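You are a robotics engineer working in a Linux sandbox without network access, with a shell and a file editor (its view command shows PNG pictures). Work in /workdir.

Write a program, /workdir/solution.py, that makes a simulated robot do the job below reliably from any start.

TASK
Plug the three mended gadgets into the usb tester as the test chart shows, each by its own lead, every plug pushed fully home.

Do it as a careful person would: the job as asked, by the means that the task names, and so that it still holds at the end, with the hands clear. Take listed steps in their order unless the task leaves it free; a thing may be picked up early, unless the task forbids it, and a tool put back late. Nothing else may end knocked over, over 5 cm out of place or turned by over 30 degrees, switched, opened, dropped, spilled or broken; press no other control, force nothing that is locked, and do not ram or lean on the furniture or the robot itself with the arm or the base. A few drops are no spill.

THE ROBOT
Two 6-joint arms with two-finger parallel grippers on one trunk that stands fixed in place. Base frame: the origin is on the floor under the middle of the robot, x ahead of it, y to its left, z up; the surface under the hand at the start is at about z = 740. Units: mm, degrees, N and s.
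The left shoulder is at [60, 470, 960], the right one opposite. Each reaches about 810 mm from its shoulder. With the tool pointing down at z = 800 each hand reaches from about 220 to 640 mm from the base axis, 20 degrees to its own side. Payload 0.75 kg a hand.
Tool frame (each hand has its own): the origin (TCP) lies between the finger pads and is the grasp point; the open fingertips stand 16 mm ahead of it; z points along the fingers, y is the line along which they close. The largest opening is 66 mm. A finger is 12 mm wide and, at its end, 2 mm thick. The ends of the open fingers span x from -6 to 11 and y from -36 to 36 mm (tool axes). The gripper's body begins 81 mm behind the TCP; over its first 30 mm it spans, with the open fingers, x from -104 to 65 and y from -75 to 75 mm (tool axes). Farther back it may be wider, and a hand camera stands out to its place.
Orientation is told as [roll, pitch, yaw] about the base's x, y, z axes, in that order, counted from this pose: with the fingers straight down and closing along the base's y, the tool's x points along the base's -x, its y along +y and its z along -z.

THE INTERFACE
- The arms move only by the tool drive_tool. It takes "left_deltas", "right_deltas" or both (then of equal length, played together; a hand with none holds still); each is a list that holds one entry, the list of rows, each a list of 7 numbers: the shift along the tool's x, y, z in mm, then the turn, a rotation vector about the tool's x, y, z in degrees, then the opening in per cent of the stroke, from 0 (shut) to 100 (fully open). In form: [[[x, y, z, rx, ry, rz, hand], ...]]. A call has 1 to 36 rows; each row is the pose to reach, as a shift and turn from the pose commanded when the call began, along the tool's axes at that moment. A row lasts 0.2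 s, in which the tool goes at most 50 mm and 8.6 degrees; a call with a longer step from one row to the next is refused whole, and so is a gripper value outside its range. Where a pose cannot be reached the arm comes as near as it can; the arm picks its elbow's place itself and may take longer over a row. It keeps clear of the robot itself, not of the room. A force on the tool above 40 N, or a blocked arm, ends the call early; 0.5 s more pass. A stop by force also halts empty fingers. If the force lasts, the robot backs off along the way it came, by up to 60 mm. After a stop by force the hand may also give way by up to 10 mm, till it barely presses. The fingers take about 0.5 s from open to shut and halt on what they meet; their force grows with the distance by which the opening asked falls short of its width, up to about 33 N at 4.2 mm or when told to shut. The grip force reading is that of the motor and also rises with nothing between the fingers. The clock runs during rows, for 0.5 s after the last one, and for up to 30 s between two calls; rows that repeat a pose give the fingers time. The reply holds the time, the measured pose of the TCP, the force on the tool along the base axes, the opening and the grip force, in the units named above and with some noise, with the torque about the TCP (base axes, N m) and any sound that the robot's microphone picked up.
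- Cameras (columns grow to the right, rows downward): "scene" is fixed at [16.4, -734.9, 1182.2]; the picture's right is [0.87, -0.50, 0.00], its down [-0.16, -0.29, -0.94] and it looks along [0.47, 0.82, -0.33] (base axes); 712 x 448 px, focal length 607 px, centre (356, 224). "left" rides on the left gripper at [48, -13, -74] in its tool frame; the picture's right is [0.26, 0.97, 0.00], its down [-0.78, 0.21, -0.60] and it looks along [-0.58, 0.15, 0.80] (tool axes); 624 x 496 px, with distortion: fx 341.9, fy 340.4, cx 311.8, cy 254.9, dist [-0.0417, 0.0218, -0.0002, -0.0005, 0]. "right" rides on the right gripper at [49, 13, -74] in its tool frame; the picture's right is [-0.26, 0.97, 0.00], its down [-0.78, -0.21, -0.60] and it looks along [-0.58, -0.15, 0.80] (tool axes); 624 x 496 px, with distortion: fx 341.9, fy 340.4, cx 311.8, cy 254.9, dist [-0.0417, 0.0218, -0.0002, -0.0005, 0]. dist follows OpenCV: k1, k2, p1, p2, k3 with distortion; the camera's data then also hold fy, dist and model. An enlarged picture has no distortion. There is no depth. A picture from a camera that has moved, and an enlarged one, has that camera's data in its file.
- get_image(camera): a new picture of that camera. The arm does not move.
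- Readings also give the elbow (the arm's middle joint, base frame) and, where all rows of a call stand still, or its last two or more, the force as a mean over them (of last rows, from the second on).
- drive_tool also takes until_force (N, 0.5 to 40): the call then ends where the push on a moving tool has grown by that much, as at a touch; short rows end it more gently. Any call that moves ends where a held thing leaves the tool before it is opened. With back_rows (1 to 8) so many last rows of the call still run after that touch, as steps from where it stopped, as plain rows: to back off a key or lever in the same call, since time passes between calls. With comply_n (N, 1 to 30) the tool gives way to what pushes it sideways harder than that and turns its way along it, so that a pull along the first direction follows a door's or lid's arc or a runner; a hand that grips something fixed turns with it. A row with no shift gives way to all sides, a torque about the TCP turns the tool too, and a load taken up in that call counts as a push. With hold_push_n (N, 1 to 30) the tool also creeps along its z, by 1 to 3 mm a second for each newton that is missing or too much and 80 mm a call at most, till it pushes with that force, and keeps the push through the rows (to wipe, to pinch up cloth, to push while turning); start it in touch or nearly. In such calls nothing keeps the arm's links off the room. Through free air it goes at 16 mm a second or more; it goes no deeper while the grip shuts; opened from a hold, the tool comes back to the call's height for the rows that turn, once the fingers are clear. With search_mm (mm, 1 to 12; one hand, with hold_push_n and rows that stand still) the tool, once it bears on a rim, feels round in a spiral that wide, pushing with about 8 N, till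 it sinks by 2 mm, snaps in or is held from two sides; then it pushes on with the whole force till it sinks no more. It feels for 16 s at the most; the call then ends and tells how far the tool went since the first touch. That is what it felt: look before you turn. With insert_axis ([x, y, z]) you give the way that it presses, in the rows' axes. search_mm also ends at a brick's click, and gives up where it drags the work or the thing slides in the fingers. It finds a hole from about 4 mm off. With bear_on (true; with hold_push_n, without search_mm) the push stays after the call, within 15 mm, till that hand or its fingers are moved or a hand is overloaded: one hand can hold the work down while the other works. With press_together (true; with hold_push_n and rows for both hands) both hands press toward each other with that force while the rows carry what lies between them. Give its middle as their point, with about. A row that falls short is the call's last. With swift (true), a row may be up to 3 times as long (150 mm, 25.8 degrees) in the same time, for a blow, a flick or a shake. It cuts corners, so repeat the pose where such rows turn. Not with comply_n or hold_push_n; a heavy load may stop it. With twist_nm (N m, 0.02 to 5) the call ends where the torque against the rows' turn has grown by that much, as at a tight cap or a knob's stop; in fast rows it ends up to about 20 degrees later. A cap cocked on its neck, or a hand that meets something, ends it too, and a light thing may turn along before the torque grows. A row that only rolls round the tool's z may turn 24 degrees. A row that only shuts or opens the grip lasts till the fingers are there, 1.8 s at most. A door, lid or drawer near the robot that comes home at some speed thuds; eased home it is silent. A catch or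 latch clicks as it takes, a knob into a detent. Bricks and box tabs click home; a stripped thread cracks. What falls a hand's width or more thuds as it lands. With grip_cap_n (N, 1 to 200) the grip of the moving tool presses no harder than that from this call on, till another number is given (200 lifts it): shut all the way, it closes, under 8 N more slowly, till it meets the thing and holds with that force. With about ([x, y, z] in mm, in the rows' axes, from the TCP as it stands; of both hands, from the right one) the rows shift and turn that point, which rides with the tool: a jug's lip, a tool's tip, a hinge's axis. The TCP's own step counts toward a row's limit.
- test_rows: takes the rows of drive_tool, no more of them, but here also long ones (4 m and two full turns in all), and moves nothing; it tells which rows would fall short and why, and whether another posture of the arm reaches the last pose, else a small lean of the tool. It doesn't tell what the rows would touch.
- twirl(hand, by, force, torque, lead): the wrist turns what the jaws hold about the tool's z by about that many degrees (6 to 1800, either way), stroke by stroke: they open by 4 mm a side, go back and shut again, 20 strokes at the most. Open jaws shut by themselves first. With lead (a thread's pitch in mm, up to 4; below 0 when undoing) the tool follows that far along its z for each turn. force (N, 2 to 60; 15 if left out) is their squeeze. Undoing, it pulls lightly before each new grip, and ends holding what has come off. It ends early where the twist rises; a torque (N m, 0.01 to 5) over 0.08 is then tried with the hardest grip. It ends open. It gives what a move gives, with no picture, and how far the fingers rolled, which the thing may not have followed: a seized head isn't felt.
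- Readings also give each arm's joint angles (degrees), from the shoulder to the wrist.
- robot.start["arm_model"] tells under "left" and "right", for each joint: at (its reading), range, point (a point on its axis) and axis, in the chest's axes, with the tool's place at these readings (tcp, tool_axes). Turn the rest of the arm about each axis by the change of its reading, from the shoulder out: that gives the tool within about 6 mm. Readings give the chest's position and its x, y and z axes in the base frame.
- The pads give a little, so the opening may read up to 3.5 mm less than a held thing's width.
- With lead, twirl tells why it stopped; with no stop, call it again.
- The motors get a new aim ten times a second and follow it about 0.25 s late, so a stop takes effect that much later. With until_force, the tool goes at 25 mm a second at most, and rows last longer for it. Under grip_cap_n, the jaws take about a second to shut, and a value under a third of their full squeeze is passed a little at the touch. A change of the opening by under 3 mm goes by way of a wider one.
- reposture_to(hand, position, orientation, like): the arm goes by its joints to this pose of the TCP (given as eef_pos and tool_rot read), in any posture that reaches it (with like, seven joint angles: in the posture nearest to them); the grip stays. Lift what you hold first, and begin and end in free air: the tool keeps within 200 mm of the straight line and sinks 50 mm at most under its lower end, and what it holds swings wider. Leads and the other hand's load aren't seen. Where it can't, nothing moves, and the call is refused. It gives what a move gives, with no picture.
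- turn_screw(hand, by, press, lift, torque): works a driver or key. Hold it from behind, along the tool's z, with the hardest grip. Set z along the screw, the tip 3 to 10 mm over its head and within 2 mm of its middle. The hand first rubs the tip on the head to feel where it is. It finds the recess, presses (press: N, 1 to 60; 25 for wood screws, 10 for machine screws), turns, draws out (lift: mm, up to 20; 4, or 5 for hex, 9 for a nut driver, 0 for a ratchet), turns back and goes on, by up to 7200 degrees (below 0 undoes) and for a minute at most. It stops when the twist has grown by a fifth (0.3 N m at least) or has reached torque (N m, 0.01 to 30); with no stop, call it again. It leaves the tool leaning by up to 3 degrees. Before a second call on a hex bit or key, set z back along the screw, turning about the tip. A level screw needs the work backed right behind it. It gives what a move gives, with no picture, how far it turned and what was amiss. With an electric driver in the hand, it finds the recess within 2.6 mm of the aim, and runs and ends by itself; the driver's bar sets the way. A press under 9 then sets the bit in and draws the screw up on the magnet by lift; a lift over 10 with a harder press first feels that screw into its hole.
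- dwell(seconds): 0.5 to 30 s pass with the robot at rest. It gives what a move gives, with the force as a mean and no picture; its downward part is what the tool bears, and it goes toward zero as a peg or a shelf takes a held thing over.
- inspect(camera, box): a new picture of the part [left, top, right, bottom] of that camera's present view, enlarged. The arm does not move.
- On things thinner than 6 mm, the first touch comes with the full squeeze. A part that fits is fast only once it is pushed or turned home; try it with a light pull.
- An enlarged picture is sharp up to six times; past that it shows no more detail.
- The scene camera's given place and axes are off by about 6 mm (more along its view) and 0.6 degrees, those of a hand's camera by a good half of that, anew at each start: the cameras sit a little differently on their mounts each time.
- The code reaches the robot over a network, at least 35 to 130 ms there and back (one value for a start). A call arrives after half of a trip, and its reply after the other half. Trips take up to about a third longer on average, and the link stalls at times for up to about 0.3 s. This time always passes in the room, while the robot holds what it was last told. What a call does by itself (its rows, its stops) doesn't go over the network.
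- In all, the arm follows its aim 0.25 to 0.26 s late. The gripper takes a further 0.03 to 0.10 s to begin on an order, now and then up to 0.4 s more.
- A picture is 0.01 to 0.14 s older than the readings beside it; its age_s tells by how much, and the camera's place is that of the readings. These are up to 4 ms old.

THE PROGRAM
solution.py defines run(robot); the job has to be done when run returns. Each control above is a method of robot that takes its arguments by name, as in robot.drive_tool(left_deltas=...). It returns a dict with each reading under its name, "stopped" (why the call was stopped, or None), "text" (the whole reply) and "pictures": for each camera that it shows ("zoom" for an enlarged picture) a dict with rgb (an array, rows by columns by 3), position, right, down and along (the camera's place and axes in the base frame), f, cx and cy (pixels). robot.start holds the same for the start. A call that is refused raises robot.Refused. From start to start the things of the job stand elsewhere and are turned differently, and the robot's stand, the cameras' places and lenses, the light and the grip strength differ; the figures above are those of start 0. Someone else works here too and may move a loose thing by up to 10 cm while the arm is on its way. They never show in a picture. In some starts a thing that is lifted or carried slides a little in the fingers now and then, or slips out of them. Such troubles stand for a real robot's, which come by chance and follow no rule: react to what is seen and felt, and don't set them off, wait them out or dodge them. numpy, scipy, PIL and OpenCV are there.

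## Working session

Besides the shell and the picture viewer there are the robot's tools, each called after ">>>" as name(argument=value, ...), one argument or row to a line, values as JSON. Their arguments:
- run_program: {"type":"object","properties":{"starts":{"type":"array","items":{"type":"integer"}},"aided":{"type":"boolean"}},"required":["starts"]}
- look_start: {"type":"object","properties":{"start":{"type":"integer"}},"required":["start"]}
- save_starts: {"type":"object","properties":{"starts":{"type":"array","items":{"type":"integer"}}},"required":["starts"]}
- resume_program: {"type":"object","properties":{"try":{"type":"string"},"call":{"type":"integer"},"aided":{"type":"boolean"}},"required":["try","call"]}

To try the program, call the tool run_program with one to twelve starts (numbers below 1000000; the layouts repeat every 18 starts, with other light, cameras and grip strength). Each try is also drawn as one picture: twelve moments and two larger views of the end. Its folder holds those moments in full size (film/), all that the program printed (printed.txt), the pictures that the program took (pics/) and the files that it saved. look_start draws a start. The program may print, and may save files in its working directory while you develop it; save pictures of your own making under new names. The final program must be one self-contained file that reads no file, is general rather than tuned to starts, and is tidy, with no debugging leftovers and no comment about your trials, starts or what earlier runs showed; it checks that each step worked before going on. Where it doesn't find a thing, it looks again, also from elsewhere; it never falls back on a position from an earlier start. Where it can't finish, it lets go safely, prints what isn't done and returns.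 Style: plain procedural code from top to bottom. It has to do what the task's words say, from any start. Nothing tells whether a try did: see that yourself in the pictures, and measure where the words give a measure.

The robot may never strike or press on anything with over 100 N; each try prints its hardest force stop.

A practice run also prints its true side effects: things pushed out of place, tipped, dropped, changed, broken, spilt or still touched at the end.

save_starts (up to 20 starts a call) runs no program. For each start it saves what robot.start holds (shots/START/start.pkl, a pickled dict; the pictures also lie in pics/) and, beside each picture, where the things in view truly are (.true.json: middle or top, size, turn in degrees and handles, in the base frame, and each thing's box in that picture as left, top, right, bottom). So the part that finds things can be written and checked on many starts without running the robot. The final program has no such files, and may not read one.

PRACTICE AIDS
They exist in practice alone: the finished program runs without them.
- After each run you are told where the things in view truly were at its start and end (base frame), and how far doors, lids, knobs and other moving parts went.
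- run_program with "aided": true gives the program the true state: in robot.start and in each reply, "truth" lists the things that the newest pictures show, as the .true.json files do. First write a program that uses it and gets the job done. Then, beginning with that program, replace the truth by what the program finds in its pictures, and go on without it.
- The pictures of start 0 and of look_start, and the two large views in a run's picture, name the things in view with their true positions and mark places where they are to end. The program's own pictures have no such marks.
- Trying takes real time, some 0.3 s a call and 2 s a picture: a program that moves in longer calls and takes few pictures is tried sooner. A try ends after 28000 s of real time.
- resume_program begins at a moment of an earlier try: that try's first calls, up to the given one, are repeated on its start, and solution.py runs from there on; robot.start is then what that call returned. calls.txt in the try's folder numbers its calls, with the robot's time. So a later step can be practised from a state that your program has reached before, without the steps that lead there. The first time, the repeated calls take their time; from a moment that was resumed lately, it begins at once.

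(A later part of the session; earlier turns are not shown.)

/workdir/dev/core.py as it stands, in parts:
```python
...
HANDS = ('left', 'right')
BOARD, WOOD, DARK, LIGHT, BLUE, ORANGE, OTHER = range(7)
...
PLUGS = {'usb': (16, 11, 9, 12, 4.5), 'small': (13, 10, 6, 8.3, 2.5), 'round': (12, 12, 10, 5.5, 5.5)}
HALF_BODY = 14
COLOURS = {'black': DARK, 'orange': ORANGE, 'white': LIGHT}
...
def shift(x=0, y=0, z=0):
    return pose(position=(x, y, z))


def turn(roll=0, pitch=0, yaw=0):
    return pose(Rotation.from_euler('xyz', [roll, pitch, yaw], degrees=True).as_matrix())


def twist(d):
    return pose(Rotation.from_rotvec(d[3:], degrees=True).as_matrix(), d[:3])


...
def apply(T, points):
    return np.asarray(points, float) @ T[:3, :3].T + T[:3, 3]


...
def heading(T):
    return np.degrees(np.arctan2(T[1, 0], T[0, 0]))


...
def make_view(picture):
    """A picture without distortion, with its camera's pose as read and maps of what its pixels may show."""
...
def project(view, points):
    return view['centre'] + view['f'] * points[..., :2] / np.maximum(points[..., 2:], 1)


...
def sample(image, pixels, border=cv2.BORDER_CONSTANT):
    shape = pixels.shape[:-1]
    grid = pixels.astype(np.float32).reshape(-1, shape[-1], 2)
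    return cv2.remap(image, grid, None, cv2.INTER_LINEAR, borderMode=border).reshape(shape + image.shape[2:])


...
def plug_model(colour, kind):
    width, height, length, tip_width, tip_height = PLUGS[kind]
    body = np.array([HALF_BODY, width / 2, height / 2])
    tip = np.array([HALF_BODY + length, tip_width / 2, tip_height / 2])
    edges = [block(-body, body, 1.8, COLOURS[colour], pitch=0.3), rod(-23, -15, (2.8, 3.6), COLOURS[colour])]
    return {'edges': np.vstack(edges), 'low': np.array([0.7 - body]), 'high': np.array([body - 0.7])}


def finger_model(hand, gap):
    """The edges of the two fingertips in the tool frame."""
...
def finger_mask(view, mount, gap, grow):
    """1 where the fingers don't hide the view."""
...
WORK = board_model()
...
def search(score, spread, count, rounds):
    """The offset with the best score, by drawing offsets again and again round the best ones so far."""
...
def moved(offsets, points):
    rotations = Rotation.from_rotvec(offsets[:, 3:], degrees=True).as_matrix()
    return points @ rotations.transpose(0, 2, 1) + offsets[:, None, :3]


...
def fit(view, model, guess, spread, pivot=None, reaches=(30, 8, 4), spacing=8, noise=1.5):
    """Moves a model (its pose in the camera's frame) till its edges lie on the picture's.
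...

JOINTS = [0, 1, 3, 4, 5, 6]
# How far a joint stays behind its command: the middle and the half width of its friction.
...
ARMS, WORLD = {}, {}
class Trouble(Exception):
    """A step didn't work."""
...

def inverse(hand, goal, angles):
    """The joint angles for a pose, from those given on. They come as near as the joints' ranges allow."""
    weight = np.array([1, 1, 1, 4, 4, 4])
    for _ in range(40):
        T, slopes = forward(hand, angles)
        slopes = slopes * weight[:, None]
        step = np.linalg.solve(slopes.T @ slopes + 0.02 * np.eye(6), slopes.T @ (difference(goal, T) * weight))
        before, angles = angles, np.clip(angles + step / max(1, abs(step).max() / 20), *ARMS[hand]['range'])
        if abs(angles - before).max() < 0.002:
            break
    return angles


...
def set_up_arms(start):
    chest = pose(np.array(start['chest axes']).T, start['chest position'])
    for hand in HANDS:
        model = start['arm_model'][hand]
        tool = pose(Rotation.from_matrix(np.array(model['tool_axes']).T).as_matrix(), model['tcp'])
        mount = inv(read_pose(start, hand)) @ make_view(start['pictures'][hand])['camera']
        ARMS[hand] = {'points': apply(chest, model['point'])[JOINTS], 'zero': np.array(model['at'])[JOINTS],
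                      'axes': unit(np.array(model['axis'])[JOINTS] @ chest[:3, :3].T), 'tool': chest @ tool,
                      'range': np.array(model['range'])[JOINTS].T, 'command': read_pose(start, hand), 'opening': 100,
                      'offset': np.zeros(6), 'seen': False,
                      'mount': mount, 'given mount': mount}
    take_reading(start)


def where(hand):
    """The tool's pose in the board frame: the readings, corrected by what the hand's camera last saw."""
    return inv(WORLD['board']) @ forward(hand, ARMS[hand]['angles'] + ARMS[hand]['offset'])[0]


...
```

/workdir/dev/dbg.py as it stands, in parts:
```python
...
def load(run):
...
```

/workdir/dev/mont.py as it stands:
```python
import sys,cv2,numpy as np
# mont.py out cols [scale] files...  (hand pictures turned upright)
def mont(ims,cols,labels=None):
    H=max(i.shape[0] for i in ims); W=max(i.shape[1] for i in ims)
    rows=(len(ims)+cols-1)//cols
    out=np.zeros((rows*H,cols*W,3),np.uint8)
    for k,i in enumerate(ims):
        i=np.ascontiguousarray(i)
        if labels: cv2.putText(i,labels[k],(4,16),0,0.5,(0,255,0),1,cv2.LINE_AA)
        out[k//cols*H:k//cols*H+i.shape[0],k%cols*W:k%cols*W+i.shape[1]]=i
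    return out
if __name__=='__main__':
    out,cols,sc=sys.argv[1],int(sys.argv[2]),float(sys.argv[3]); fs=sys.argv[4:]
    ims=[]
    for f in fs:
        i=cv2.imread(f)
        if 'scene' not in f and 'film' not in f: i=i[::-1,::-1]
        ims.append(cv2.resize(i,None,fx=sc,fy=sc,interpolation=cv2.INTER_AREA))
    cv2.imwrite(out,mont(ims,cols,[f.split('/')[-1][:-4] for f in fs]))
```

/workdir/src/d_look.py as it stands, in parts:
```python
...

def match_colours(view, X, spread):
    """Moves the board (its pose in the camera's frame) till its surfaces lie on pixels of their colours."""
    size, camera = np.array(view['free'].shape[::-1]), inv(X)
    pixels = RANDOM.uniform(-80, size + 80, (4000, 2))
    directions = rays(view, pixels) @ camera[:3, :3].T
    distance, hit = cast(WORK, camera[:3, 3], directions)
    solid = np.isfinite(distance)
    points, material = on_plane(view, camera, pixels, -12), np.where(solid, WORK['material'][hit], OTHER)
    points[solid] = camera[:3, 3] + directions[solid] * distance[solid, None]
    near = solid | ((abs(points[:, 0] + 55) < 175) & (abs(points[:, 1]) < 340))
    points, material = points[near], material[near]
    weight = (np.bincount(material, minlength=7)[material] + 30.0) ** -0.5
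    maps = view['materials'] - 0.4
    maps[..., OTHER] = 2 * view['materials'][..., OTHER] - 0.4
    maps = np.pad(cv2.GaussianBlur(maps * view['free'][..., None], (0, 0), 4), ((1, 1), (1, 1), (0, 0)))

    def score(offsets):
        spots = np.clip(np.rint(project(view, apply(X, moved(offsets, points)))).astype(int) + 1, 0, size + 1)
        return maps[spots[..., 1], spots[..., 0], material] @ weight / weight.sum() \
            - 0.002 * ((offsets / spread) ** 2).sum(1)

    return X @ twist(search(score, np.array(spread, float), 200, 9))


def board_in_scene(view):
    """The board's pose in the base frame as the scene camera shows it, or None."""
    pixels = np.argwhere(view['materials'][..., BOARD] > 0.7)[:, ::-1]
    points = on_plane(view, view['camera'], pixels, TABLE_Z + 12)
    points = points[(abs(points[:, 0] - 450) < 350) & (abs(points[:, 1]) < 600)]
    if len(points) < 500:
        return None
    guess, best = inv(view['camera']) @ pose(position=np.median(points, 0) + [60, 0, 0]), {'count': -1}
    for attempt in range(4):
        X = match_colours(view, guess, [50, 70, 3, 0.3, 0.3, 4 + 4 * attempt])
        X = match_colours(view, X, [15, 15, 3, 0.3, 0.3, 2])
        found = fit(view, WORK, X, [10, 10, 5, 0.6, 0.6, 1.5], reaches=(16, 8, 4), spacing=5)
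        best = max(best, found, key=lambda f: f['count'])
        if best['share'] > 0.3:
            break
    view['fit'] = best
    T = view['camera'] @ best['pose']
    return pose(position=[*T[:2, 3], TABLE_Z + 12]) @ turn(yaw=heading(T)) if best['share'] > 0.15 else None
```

```bash
cd /workdir; python3 - <<'EOF'
p='src/d_look.py'; s=open(p).read()
s=s.replace('''def match_colours(view, X, spread):
    """Moves the board (its pose in the camera's frame) till its surfaces lie on pixels of their colours."""''','''def match_colours(view, X, spread, pivot):
    """Moves the board (its pose in the camera's frame) in the pivot's axes till its parts lie on their colours."""''')
s=s.replace("points, material = points[near], material[near]","points, material = apply(inv(pivot) @ X, points[near]), material[near]")
s=s.replace("apply(X, moved(offsets, points))","apply(pivot, moved(offsets, points))")
s=s.replace("return X @ twist(search(score, np.array(spread, float), 200, 9))","return pivot @ twist(search(score, np.array(spread, float), 200, 9)) @ inv(pivot) @ X")
s=s.replace("4 + 4 * attempt])","4 + 4 * attempt], guess)").replace("[15, 15, 3, 0.3, 0.3, 2])","[15, 15, 3, 0.3, 0.3, 2], X)")
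s+='''

def hand_view(hand, picture):
    arm, view = ARMS[hand], make_view(picture)
    view['free'] = finger_mask(view, arm['mount'], arm['gap'], 6 if arm['calibrated'] else 14)
    arm['angles'] = inverse(hand, view['camera'] @ inv(arm['given mount']), arm['angles'])
    return view


def locate_hand(hand, view, doubt=1):
    """Fits the board to a hand camera's view and corrects that arm's readings by it. Tells whether it fitted."""
    arm = ARMS[hand]
    guess, wrist = inv(where(hand) @ arm['mount']), inv(arm['mount']) @ shift(z=-WRIST)
    spread, best = np.array([2, 2, 2, 0.8, 0.8, 0.8]), {'count': -1, 'share': 0}
    if arm['seen']:
        best = fit(view, WORK, guess, spread * 1.5, wrist, (32, 12, 4))
    for attempt in range(5):
        if best['share'] > 0.42 and (attempt > 1 or arm['seen']):
            break
        X = guess if attempt % 2 else match_colours(view, guess, spread * [6, 6, 4, 3, 3, 3] * doubt, wrist)
        best = max(best, fit(view, WORK, X, spread * 3, wrist, (60, 24, 8, 4)), key=lambda f: f['count'])
    view['fit'] = best
    if best['share'] < 0.28:
        return False
    view['board'] = best['pose']
    true = WORLD['board'] @ inv(best['pose']) @ inv(arm['mount'])
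    arm['offset'] = inverse(hand, true, arm['angles'] + arm['offset'], steps=4, damping=1) - arm['angles']
    arm['seen'] = True
    return True


def look(robot, hand):
    """A view from the hand's camera with the board's pose in it."""
    for doubt in (1, 3):
        view = hand_view(hand, robot.get_image(camera=hand)['pictures'][hand])
        if locate_hand(hand, view, doubt):
            return view
    raise Trouble(f"the {hand} camera doesn't make out the board")


def calibrate_mount(hand, view):
    """Finds where the camera sits on the hand from the open fingertips, if they stand out clearly."""
    arm, whole = ARMS[hand], dict(view, free=np.ones_like(view['free']))
    found = max((fit(whole, finger_model(hand, arm['gap']), inv(arm['given mount']), [3, 3, 3, 0.02, 0.02, 0.02],
                     reaches=(40, 12, 4), spacing=3) for _ in range(3)), key=lambda f: f['count'])
    view['fingers'] = found
    if found['share'] > 0.72:
        arm['mount'], arm['calibrated'] = inv(found['pose']), True
        locate_hand(hand, view)


# ---------------------------------------------------------------- finding the plugs

def colour_map(view, colour):
    """How well each pixel fits a lead's colour, and where the board is neither behind a finger nor a device."""
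    clear = view['free'].copy()
    for low, high, material in zip(WORK['low'], WORK['high'], WORK['material']):
        corners = apply(view['board'], [np.where(k, high + 1.5, low - 1.5) for k in np.ndindex(2, 2, 2)])
        if material not in (BOARD, WOOD) and corners[:, 2].min() > 5:
            cv2.fillConvexPoly(clear, cv2.convexHull(np.rint(project(view, corners)).astype(np.int32)), 0)
    return view['materials'][..., COLOURS[colour]] * clear, clear


def shape_scores(view, colours, kind, poses):
    """For plugs with these poses (board frame): how well the colour fills them and their leads and ends around them."""
    width, height, tip = PLUGS[kind][:3]
    y, z = width / 2, height / 2 - 1
    body = [(a, b, c) for a in (-12, -4, 4, 12) for b in (1.5 - y, 0, y - 1.5) for c in (-z, z)]
    lead = [(a, 0, -1) for a in (-17, -21, -25, -29, -33)]
    beside = [(a, s * (y + 1.7)) for a in (-10, -3, 3, 10) for s in (-1, 1)] + [(-19, s * 6.5) for s in (-1, 1)]
    beside += [(HALF_BODY + tip + 4, b) for b in (-2, 2)] + [(16.5, s * (y - 0.5)) for s in (-1, 1)]
    points = np.array(body + lead + [(a, b, c) for c in (-z, z) for a, b in beside])
    points = points @ poses[:, :3, :3].transpose(0, 2, 1) + poses[:, None, :3, 3]
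    inside, behind, low, high = np.split(sample(colours, project(view, apply(view['board'], points))),
                                         np.cumsum([len(body), len(lead), len(beside)]), axis=1)
    return 0.75 * inside.mean(1) + 0.25 * behind.mean(1) - 0.75 * np.minimum(low, high).mean(1)


def lying(kind, x, y, yaw):
    return shift(x, y, PLUGS[kind][1] / 2) @ turn(yaw=yaw)


def plugs_in_view(view, colour, kinds):
    """The plugs of this colour that lie in the view: for each its score, its kind and its pose, the best first."""
    colours, _ = colour_map(view, colour)
    x, y = np.mgrid[-185:52, -295:296]
    ground = apply(view['board'], np.dstack([x, y, np.full(x.shape, 5.5)]))
    mask = (sample(colours, project(view, ground)) > 0.45) & (ground[..., 2] > 20) & (norm(ground, axis=2) < 520)
    mask = cv2.morphologyEx(mask.astype(np.uint8), cv2.MORPH_CLOSE, np.ones((3, 3)))
    thickness = cv2.GaussianBlur(cv2.distanceTransform(np.pad(mask, 1), cv2.DIST_L2, 5)[1:-1, 1:-1], (0, 0), 1.5)
    thickness[cv2.dilate(thickness, np.ones((25, 25))) > 16] = 0
    tries = np.array([shift(a, b) @ turn(yaw=yaw) for a in range(-6, 7, 3) for b in range(-6, 7, 3)
                      for yaw in range(0, 360, 10)])
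    found = []
    while thickness.max() > 3 and len(found) < 6:
        spot = np.unravel_index(thickness.argmax(), thickness.shape)
        thickness[np.hypot(x - x[spot], y - y[spot]) < 20] = 0
        choices = []
        for kind in kinds:
            poses = lying(kind, x[spot], y[spot], 0) @ tries
            scores = shape_scores(view, colours, kind, poses)
            if scores.max() > 0.4:
                edges = fit(view, plug_model(colour, kind), view['board'] @ poses[scores.argmax()],
                            [3, 2, 0.3, 1, 1, 6], reaches=(12, 4), spacing=3)
                P = inv(view['board']) @ edges['pose']
                choices.append(((shape_scores(view, colours, kind, P[None])[0] + edges['share']) / 2, kind, P))
        found.append(max(choices, key=lambda c: c[0], default=(0, None, None)))
    return sorted((f for f in found if f[0] > 0.3), key=lambda f: -f[0])
'''
open(p,'w').write(s)
p='src/c_arms.py'; s=open(p).read()
s=s.replace("def inverse(hand, goal, angles):","def inverse(hand, goal, angles, steps=40, damping=0.02):").replace("range(40)","range(steps)").replace("0.02 * np.eye(6)","damping * np.eye(6)")
s=s.replace("'seen': False,","'seen': False, 'calibrated': False,").replace("JOINTS = [0, 1, 3, 4, 5, 6]","JOINTS, WRIST = [0, 1, 3, 4, 5, 6], 200")
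open(p,'w').write(s)
EOF
cat src/[a-z]_*.py > dev/core.py; cat > dev/u7.py <<'EOF'
from dbg import *
TR={'white':[('small',-135,215,90),('usb',-135,-176,-90)],'orange':[('usb',-85,202,90),('small',-85,-221,-90)],'black':[('usb',-35,206,90),('round',-35,-187,-90)]}
for i in map(int,sys.argv[1:]):
    st=pickle.load(open(f'shots/{i}/start.pkl','rb')); set_up_arms(st)
    WORLD['board']=board_in_scene(make_view(st['pictures']['scene']))
    for h in HANDS:
        t=time.time(); v=hand_view(h,st['pictures'][h]); ok=locate_hand(h,v); f=v['fit']; t1=time.time()-t
        o=[]
        if ok:
          for c in TR:
            for s,k,P in plugs_in_view(v,c,[x[0] for x in TR[c]]):
                m=min(TR[c],key=lambda x:norm(P[:2,3]-x[1:3])); e=norm(P[:2,3]-m[1:3]); a=(heading(P)-m[3]+180)%360-180
                o.append(f'{c[0]}{k[0]}{s:.2f}'+('' if e<4 and abs(a)<10 and k==m[0] else f'!{P[0,3]:.0f},{P[1,3]:.0f},{heading(P):.0f}'))
        print(i,h[0],round(f['share'],2),round(f['count']),ARMS[h]['offset'].round(0),round(t1,1),round(time.time()-t,1),*o)
EOF
python3 dev/u7.py $(seq 0 17)
```

```text
0 l 0.51 211 [ 1. -1.  3. -3. -3.  0.] 2.4 3.2 ws0.40!-68,284,-175 ws0.39!-149,284,-4 ws0.39!-128,284,-5 ws0.39!-101,284,-174 ws0.38!-112,284,-174 ou0.82 bu0.88 br0.63!-9,-31,107 br0.61!-5,-48,107 bu0.59!13,-108,-73 br0.58!1,-69,-73 bu0.55!10,-95,107
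0 r 0.57 262 [ 1.  0.  1.  1. -1.  1.] 1.9 2.4 wu0.83 ws0.57!39,-284,-180 ws0.53!-114,-283,1 ws0.40!-152,-283,4 ws0.33!-129,-282,162 os0.83 br0.82
1 l 0.44 201 [ 2. -2.  1.  1. -3.  4.] 1.8 2.5 ws0.93 wu0.88!-135,-183,-88 ws0.50!-110,284,-1 ws0.40!-130,284,-6 ws0.38!-151,284,-6 ou0.77 ou0.49!-85,188,-74 bu0.79 bu0.50!-36,198,-110
1 r 0.55 196 [ 0.  1. -1. -1.  0. -1.] 1.2 2.1 wu0.44!-131,-286,-180 wu0.42!-148,-291,82 ws0.41!-109,-284,-179 ws0.41!-62,-284,1 ws0.40!-89,-284,0 ws0.39!-45,-284,179 os0.95 os0.50!-89,-206,107 br0.60!41,46,78 bu0.55!18,-51,-102 bu0.54!23,-33,-106 bu0.54!40,35,78 bu0.46!27,-17,78 bu0.38!38,14,-78
2 l 0.51 229 [ 0.  1. -3.  1.  2. -1.] 3.1 3.6 ws0.40!-114,283,-5 ws0.40!-135,284,-5 ws0.39!-156,284,-3 ws0.39!-91,284,-174 ws0.38!-80,284,-175 ou0.81 ou0.51!-87,188,87 bu0.82 br0.59!-35,197,84
2 r 0.5 203 [-2. -1.  1.  2. -1.  1.] 2.5 3.2 wu0.91 wu0.42!-160,-286,180 ws0.41!-117,-284,179 ws0.40!-139,-284,1 ws0.39!-99,-284,-5 ws0.35!-176,-283,70 os0.93 os0.69!-87,-213,-87 br0.71!37,-63,-105 br0.62!43,-45,67 br0.62 br0.55!-36,-177,-92
3 l 0.57 291 [-3. -1.  1.  4.  0. -4.] 2.2 3.3 ws0.50!-55,284,1 ws0.41!-124,284,-0 ws0.41!-107,284,-179 ws0.40!-142,284,-0 ws0.39!-84,284,-5 ou0.84 os0.46!-85,184,-83 bu0.68 br0.65!-3,-65,107 br0.65!8,-102,107 bu0.62!22,-141,-72 br0.62!2,-83,107 bu0.60!18,-129,-73
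3 r 0.54 232 [ 0.  2. -1. -2.  1.  1.] 2.0 2.7 ws0.40!-137,-284,175 ws0.40!-157,-283,4 ws0.39!-101,-283,174 ws0.38!-108,-283,174 ws0.34!-70,-282,162 os0.85 br0.64 br0.49!-37,-177,-89
4 l 0.55 203 [ 0.  3. -5. -2.  3. -0.] 1.5 2.4 ws0.40!-58,284,1 ws0.40!-74,284,-1 ws0.40!-110,283,180 ws0.40!-93,284,2 ws0.38!-38,284,-4 ws0.36!-20,284,-175 ou0.92 br0.67!50,-30,-72 bu0.67 br0.66!38,9,107 br0.62!41,-0,107 br0.58!31,33,108 bu0.47!-36,197,87
4 r 0.52 142 [-1. -0. -1. -3.  2. -6.] 1.6 2.2 wu0.84 ws0.48!-147,-285,179 ws0.42!-61,-285,-1 ws0.37!-101,-284,-5 wu0.37!-124,-286,-178 wu0.37!-90,-286,-180 os0.86 os0.55!-87,-210,-87
5 l 0.58 228 [ 2.  0. -0. -1. -1.  6.] 2.1 2.6 ws0.41!-132,284,-4 ws0.40!-115,284,-176 ws0.38!-101,284,-174 wu0.38!-12,286,-1 ws0.37!-78,291,-79 ou0.87 ou0.47!-85,187,-74 bu0.81
5 r 0.58 184 [-1. -2.  2.  0.  1. -6.] 0.9 1.4 ws0.47!-114,-284,178 ws0.40!-71,-284,178 ws0.39!-60,-284,-0 ws0.39!-100,-284,-180 wu0.38!-19,-286,180 ws0.37!-28,-284,179 os0.93 br0.76
6 l 0.55 270 [ 1. -0.  0. -2. -3.  3.] 4.3 5.2 ws0.47!-165,283,180 ws0.35!-144,283,-171 ws0.33!-119,283,-11 ws0.33!-99,283,-165 ws0.32!-70,283,-161 wu0.32!-91,283,-19 ou0.92 ou0.59!-87,191,87 bu0.89
6 r 0.5 140 [ 1.  2. -2. -2. -2. -2.] 1.2 1.9 ws0.50!-86,-284,178 ws0.40!-72,-284,180 ws0.40!-52,-284,178 ws0.40!-5,-284,0 ws0.39!9,-284,2 ws0.38!-30,-283,-173 os0.48!-86,-229,-101 br0.69
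7 l 0.5 222 [-1. -2.  3.  4. -1.  3.] 2.1 2.8 ws0.88 wu0.66!-136,-168,-91 ws0.52!27,284,11 ws0.45!-131,283,-1 ws0.39!-148,283,-1 os0.78!-85,202,89 os0.48!-86,183,-79 bu0.86 br0.75!-36,-183,-88 br0.70!1,-186,-60 br0.65!-6,-167,115 br0.63!-14,-147,110 br0.49!-37,-106,119
7 r 0.42 132 [-1. -2.  2.  2. -1.  2.] 2.5 3.1 ws0.45!-103,-284,-173 ws0.39!-89,-284,177 ws0.38!-49,-285,177 wu0.37!-63,-286,0 wu0.37!-23,-286,178 wu0.36!-9,-286,1 os0.93 os0.51!-86,-211,79 br0.53!-36,-177,-90
8 l 0.35 171 [-1. -1.  0.  2. -1. -1.] 5.2 5.7 ws0.42!-133,283,-180 ws0.40!-108,284,-1 ws0.39!-148,283,180 ws0.39!-100,284,0 ws0.32!-73,282,-162 ou0.87 bu0.73
8 r 0.49 216 [-1.  1. -1.  1. -1.  1.] 1.2 1.8 ws0.48!-156,-283,178 ws0.40!-99,-284,-0 ws0.40!-78,-284,2 ws0.40!-116,-283,176 ws0.38!-59,-284,174 ws0.36!-136,-283,172 os0.92 os0.51!-88,-206,105 br0.69
9 l 0.54 246 [ 0. -3.  7. -1. -4.  1.] 1.8 2.8 ws0.42!-125,284,-176 ws0.40!-81,284,-176 wu0.39!-141,286,179 wu0.38!-61,286,-0 ws0.38!-106,284,-174 ws0.32!-182,281,176 ou0.84 os0.45!-85,181,-83 bu0.78 br0.68!37,-29,-72 br0.67!40,-39,-71 br0.66!25,8,108 br0.63!32,-15,108
9 r 0.48 111 [ 1.  1.  1. -3. -2. -0.] 1.1 1.6 ws0.45!-47,-284,179 ws0.39!9,-284,0 ws0.34!38,-283,-175 ws0.34!-25,-283,-174 ws0.31!-8,-283,-7 br0.70
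10 l 0.58 215 [-0. -0.  1.  3. -0. -2.] 1.6 2.3 wu0.52!-22,286,173 ws0.46!-128,291,-81 wu0.45!14,286,-1 wu0.45!31,286,6 ws0.40!-151,284,-178 ou0.92 ou0.52!-87,187,87 bu0.87 br0.54!-36,196,84
10 r 0.51 226 [ 1. -0.  2. -2. -0.  0.] 1.6 2.2 wu0.49!-68,-285,-5 ws0.39!-134,-284,175 ws0.39!-97,-283,6 ws0.38!-157,-283,4 wu0.33!-116,-283,161 os0.91 ou0.48!-86,-207,-86 br0.80
11 l 0.37 169 [ 1. -2.  2.  2. -1.  4.] 4.6 5.3 ws0.92 ws0.50!-100,284,-0 ws0.44!-108,284,0 ws0.40!-137,284,180 ws0.39!-148,284,-179 os0.81!-85,202,89 os0.48!-86,183,-79 bu0.80 br0.67
11 r 0.54 242 [ 0. -2.  3.  1. -1.  0.] 1.7 2.2 ws0.43!-69,-284,173 ws0.40!-128,-284,5 ws0.39!-110,-284,6 ws0.38!-154,-284,5 ws0.37!-99,-284,173 os0.81 ou0.58!-87,-209,-90 br0.72
12 l 0.51 224 [-1. -3.  3.  4. -2. -0.] 1.8 2.3 wu0.45!-92,286,5 wu0.44!-15,288,-160 ws0.39!-148,284,-4 ws0.39!-121,284,-5 ws0.38!-138,284,-6 ou0.81 os0.46!-86,185,-78 bu0.81
12 r 0.52 204 [ 1.  1. -1. -0.  1. -2.] 1.1 1.6 ws0.42!-146,-284,1 ws0.42!-73,-283,-175 ws0.39!-112,-283,0 ws0.39!-136,-284,178 ws0.39!-92,-283,-3 os0.88 ou0.62!-87,-213,-89 br0.70
13 l 0.65 244 [ 1.  2. -2. -4.  3.  2.] 1.5 2.2 ws0.50!-46,284,-174 ws0.44!-164,290,-72 ws0.43!-117,284,-179 ws0.41!-125,284,-179 ws0.41!-72,284,-2 ws0.40!-93,284,0 ou0.80 bu0.83 bu0.59!-36,197,87
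13 r 0.55 248 [-1. -1.  2.  4. -3. -2.] 1.2 1.7 ws0.49!-157,-284,179 ws0.42!-134,-284,0 ws0.42!-110,-284,1 ws0.39!-78,-284,176 ws0.39!-38,-284,176 ws0.37!-64,-283,175 os0.91 br0.70 br0.55!-36,-177,-89
14 l 0.5 229 [ 1.  2. -3. -4. -0. -1.] 1.1 1.7 ws0.44!-68,283,-0 ws0.41!-139,283,-179 ws0.40!-147,284,-179 ws0.40!-113,283,-180 ws0.38!-90,283,0 ou0.79 ou0.51!-87,188,89 bu0.82 br0.65!-33,-73,113 br0.65!-19,-119,107 br0.64!-9,-155,102 br0.61!-16,-128,108 br0.33!-33,-174,-76
14 r 0.51 180 [-1. -1. -0.  2.  1. -1.] 1.0 1.5 ws0.42!-148,-284,1 ws0.42!-109,-284,1 ws0.40!-138,-284,0 ws0.40!-80,-284,1 ws0.40!-101,-283,-180 os0.87 os0.51!-85,-200,84 br0.70
15 l 0.58 262 [-0. -1.  2.  1.  1. -3.] 1.4 1.9 ws0.90 wu0.48!-92,285,6 ws0.38!-180,22,92 ws0.36!-122,282,-162 wu0.32!-143,283,-19 ou0.80 os0.48!-86,185,-79 bu0.89 br0.37!-34,-174,-76
15 r 0.57 192 [ 2. -1.  1. -2. -1.  1.] 0.9 1.4 ws0.52!-119,-284,179 ws0.43!-58,-284,0 ws0.41!-36,-284,-180 ws0.41!-99,-284,1 ws0.41!-18,-284,-180 ws0.40!-79,-284,2 os0.94 os0.52!-85,-204,77 br0.76
16 l 0.58 265 [ 1. -2.  3.  0. -3.  2.] 1.5 2.1 ws0.93 ws0.49!-88,284,-1 ws0.40!-128,284,-179 ws0.40!-112,284,-1 ws0.40!-148,284,-0 ou0.83 ou0.42!-90,185,-114 bu0.86
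16 r 0.48 199 [ 1.  0. -0. -0.  1.  3.] 1.2 1.7 ws0.43!-100,-284,0 ws0.41!-140,-284,1 ws0.41!-70,-284,-0 ws0.40!-150,-284,-1 ws0.38!-121,-284,180 os0.85 ou0.51!-88,-209,-90 br0.63 br0.49!-36,-176,-90
17 l 0.57 231 [-0.  0. -0. -5.  0. -2.] 1.2 1.7 wu0.44!-144,285,176 ws0.43!-116,284,-180 ws0.42!-75,284,-176 ws0.41!-107,284,0 wu0.41!-56,285,1 ws0.33!-37,283,-164 ou0.85 os0.45!-88,184,-108 bu0.82 br0.64!49,-39,-67
17 r 0.4 171 [ 2.  4. -5. -5.  0.  5.] 2.7 3.1 ws0.39!-128,-283,6 ws0.38!-115,-283,174 ws0.38!-7,-282,8 ws0.37!-148,-283,5 ws0.37!19,-283,173 os0.86 br0.77
```

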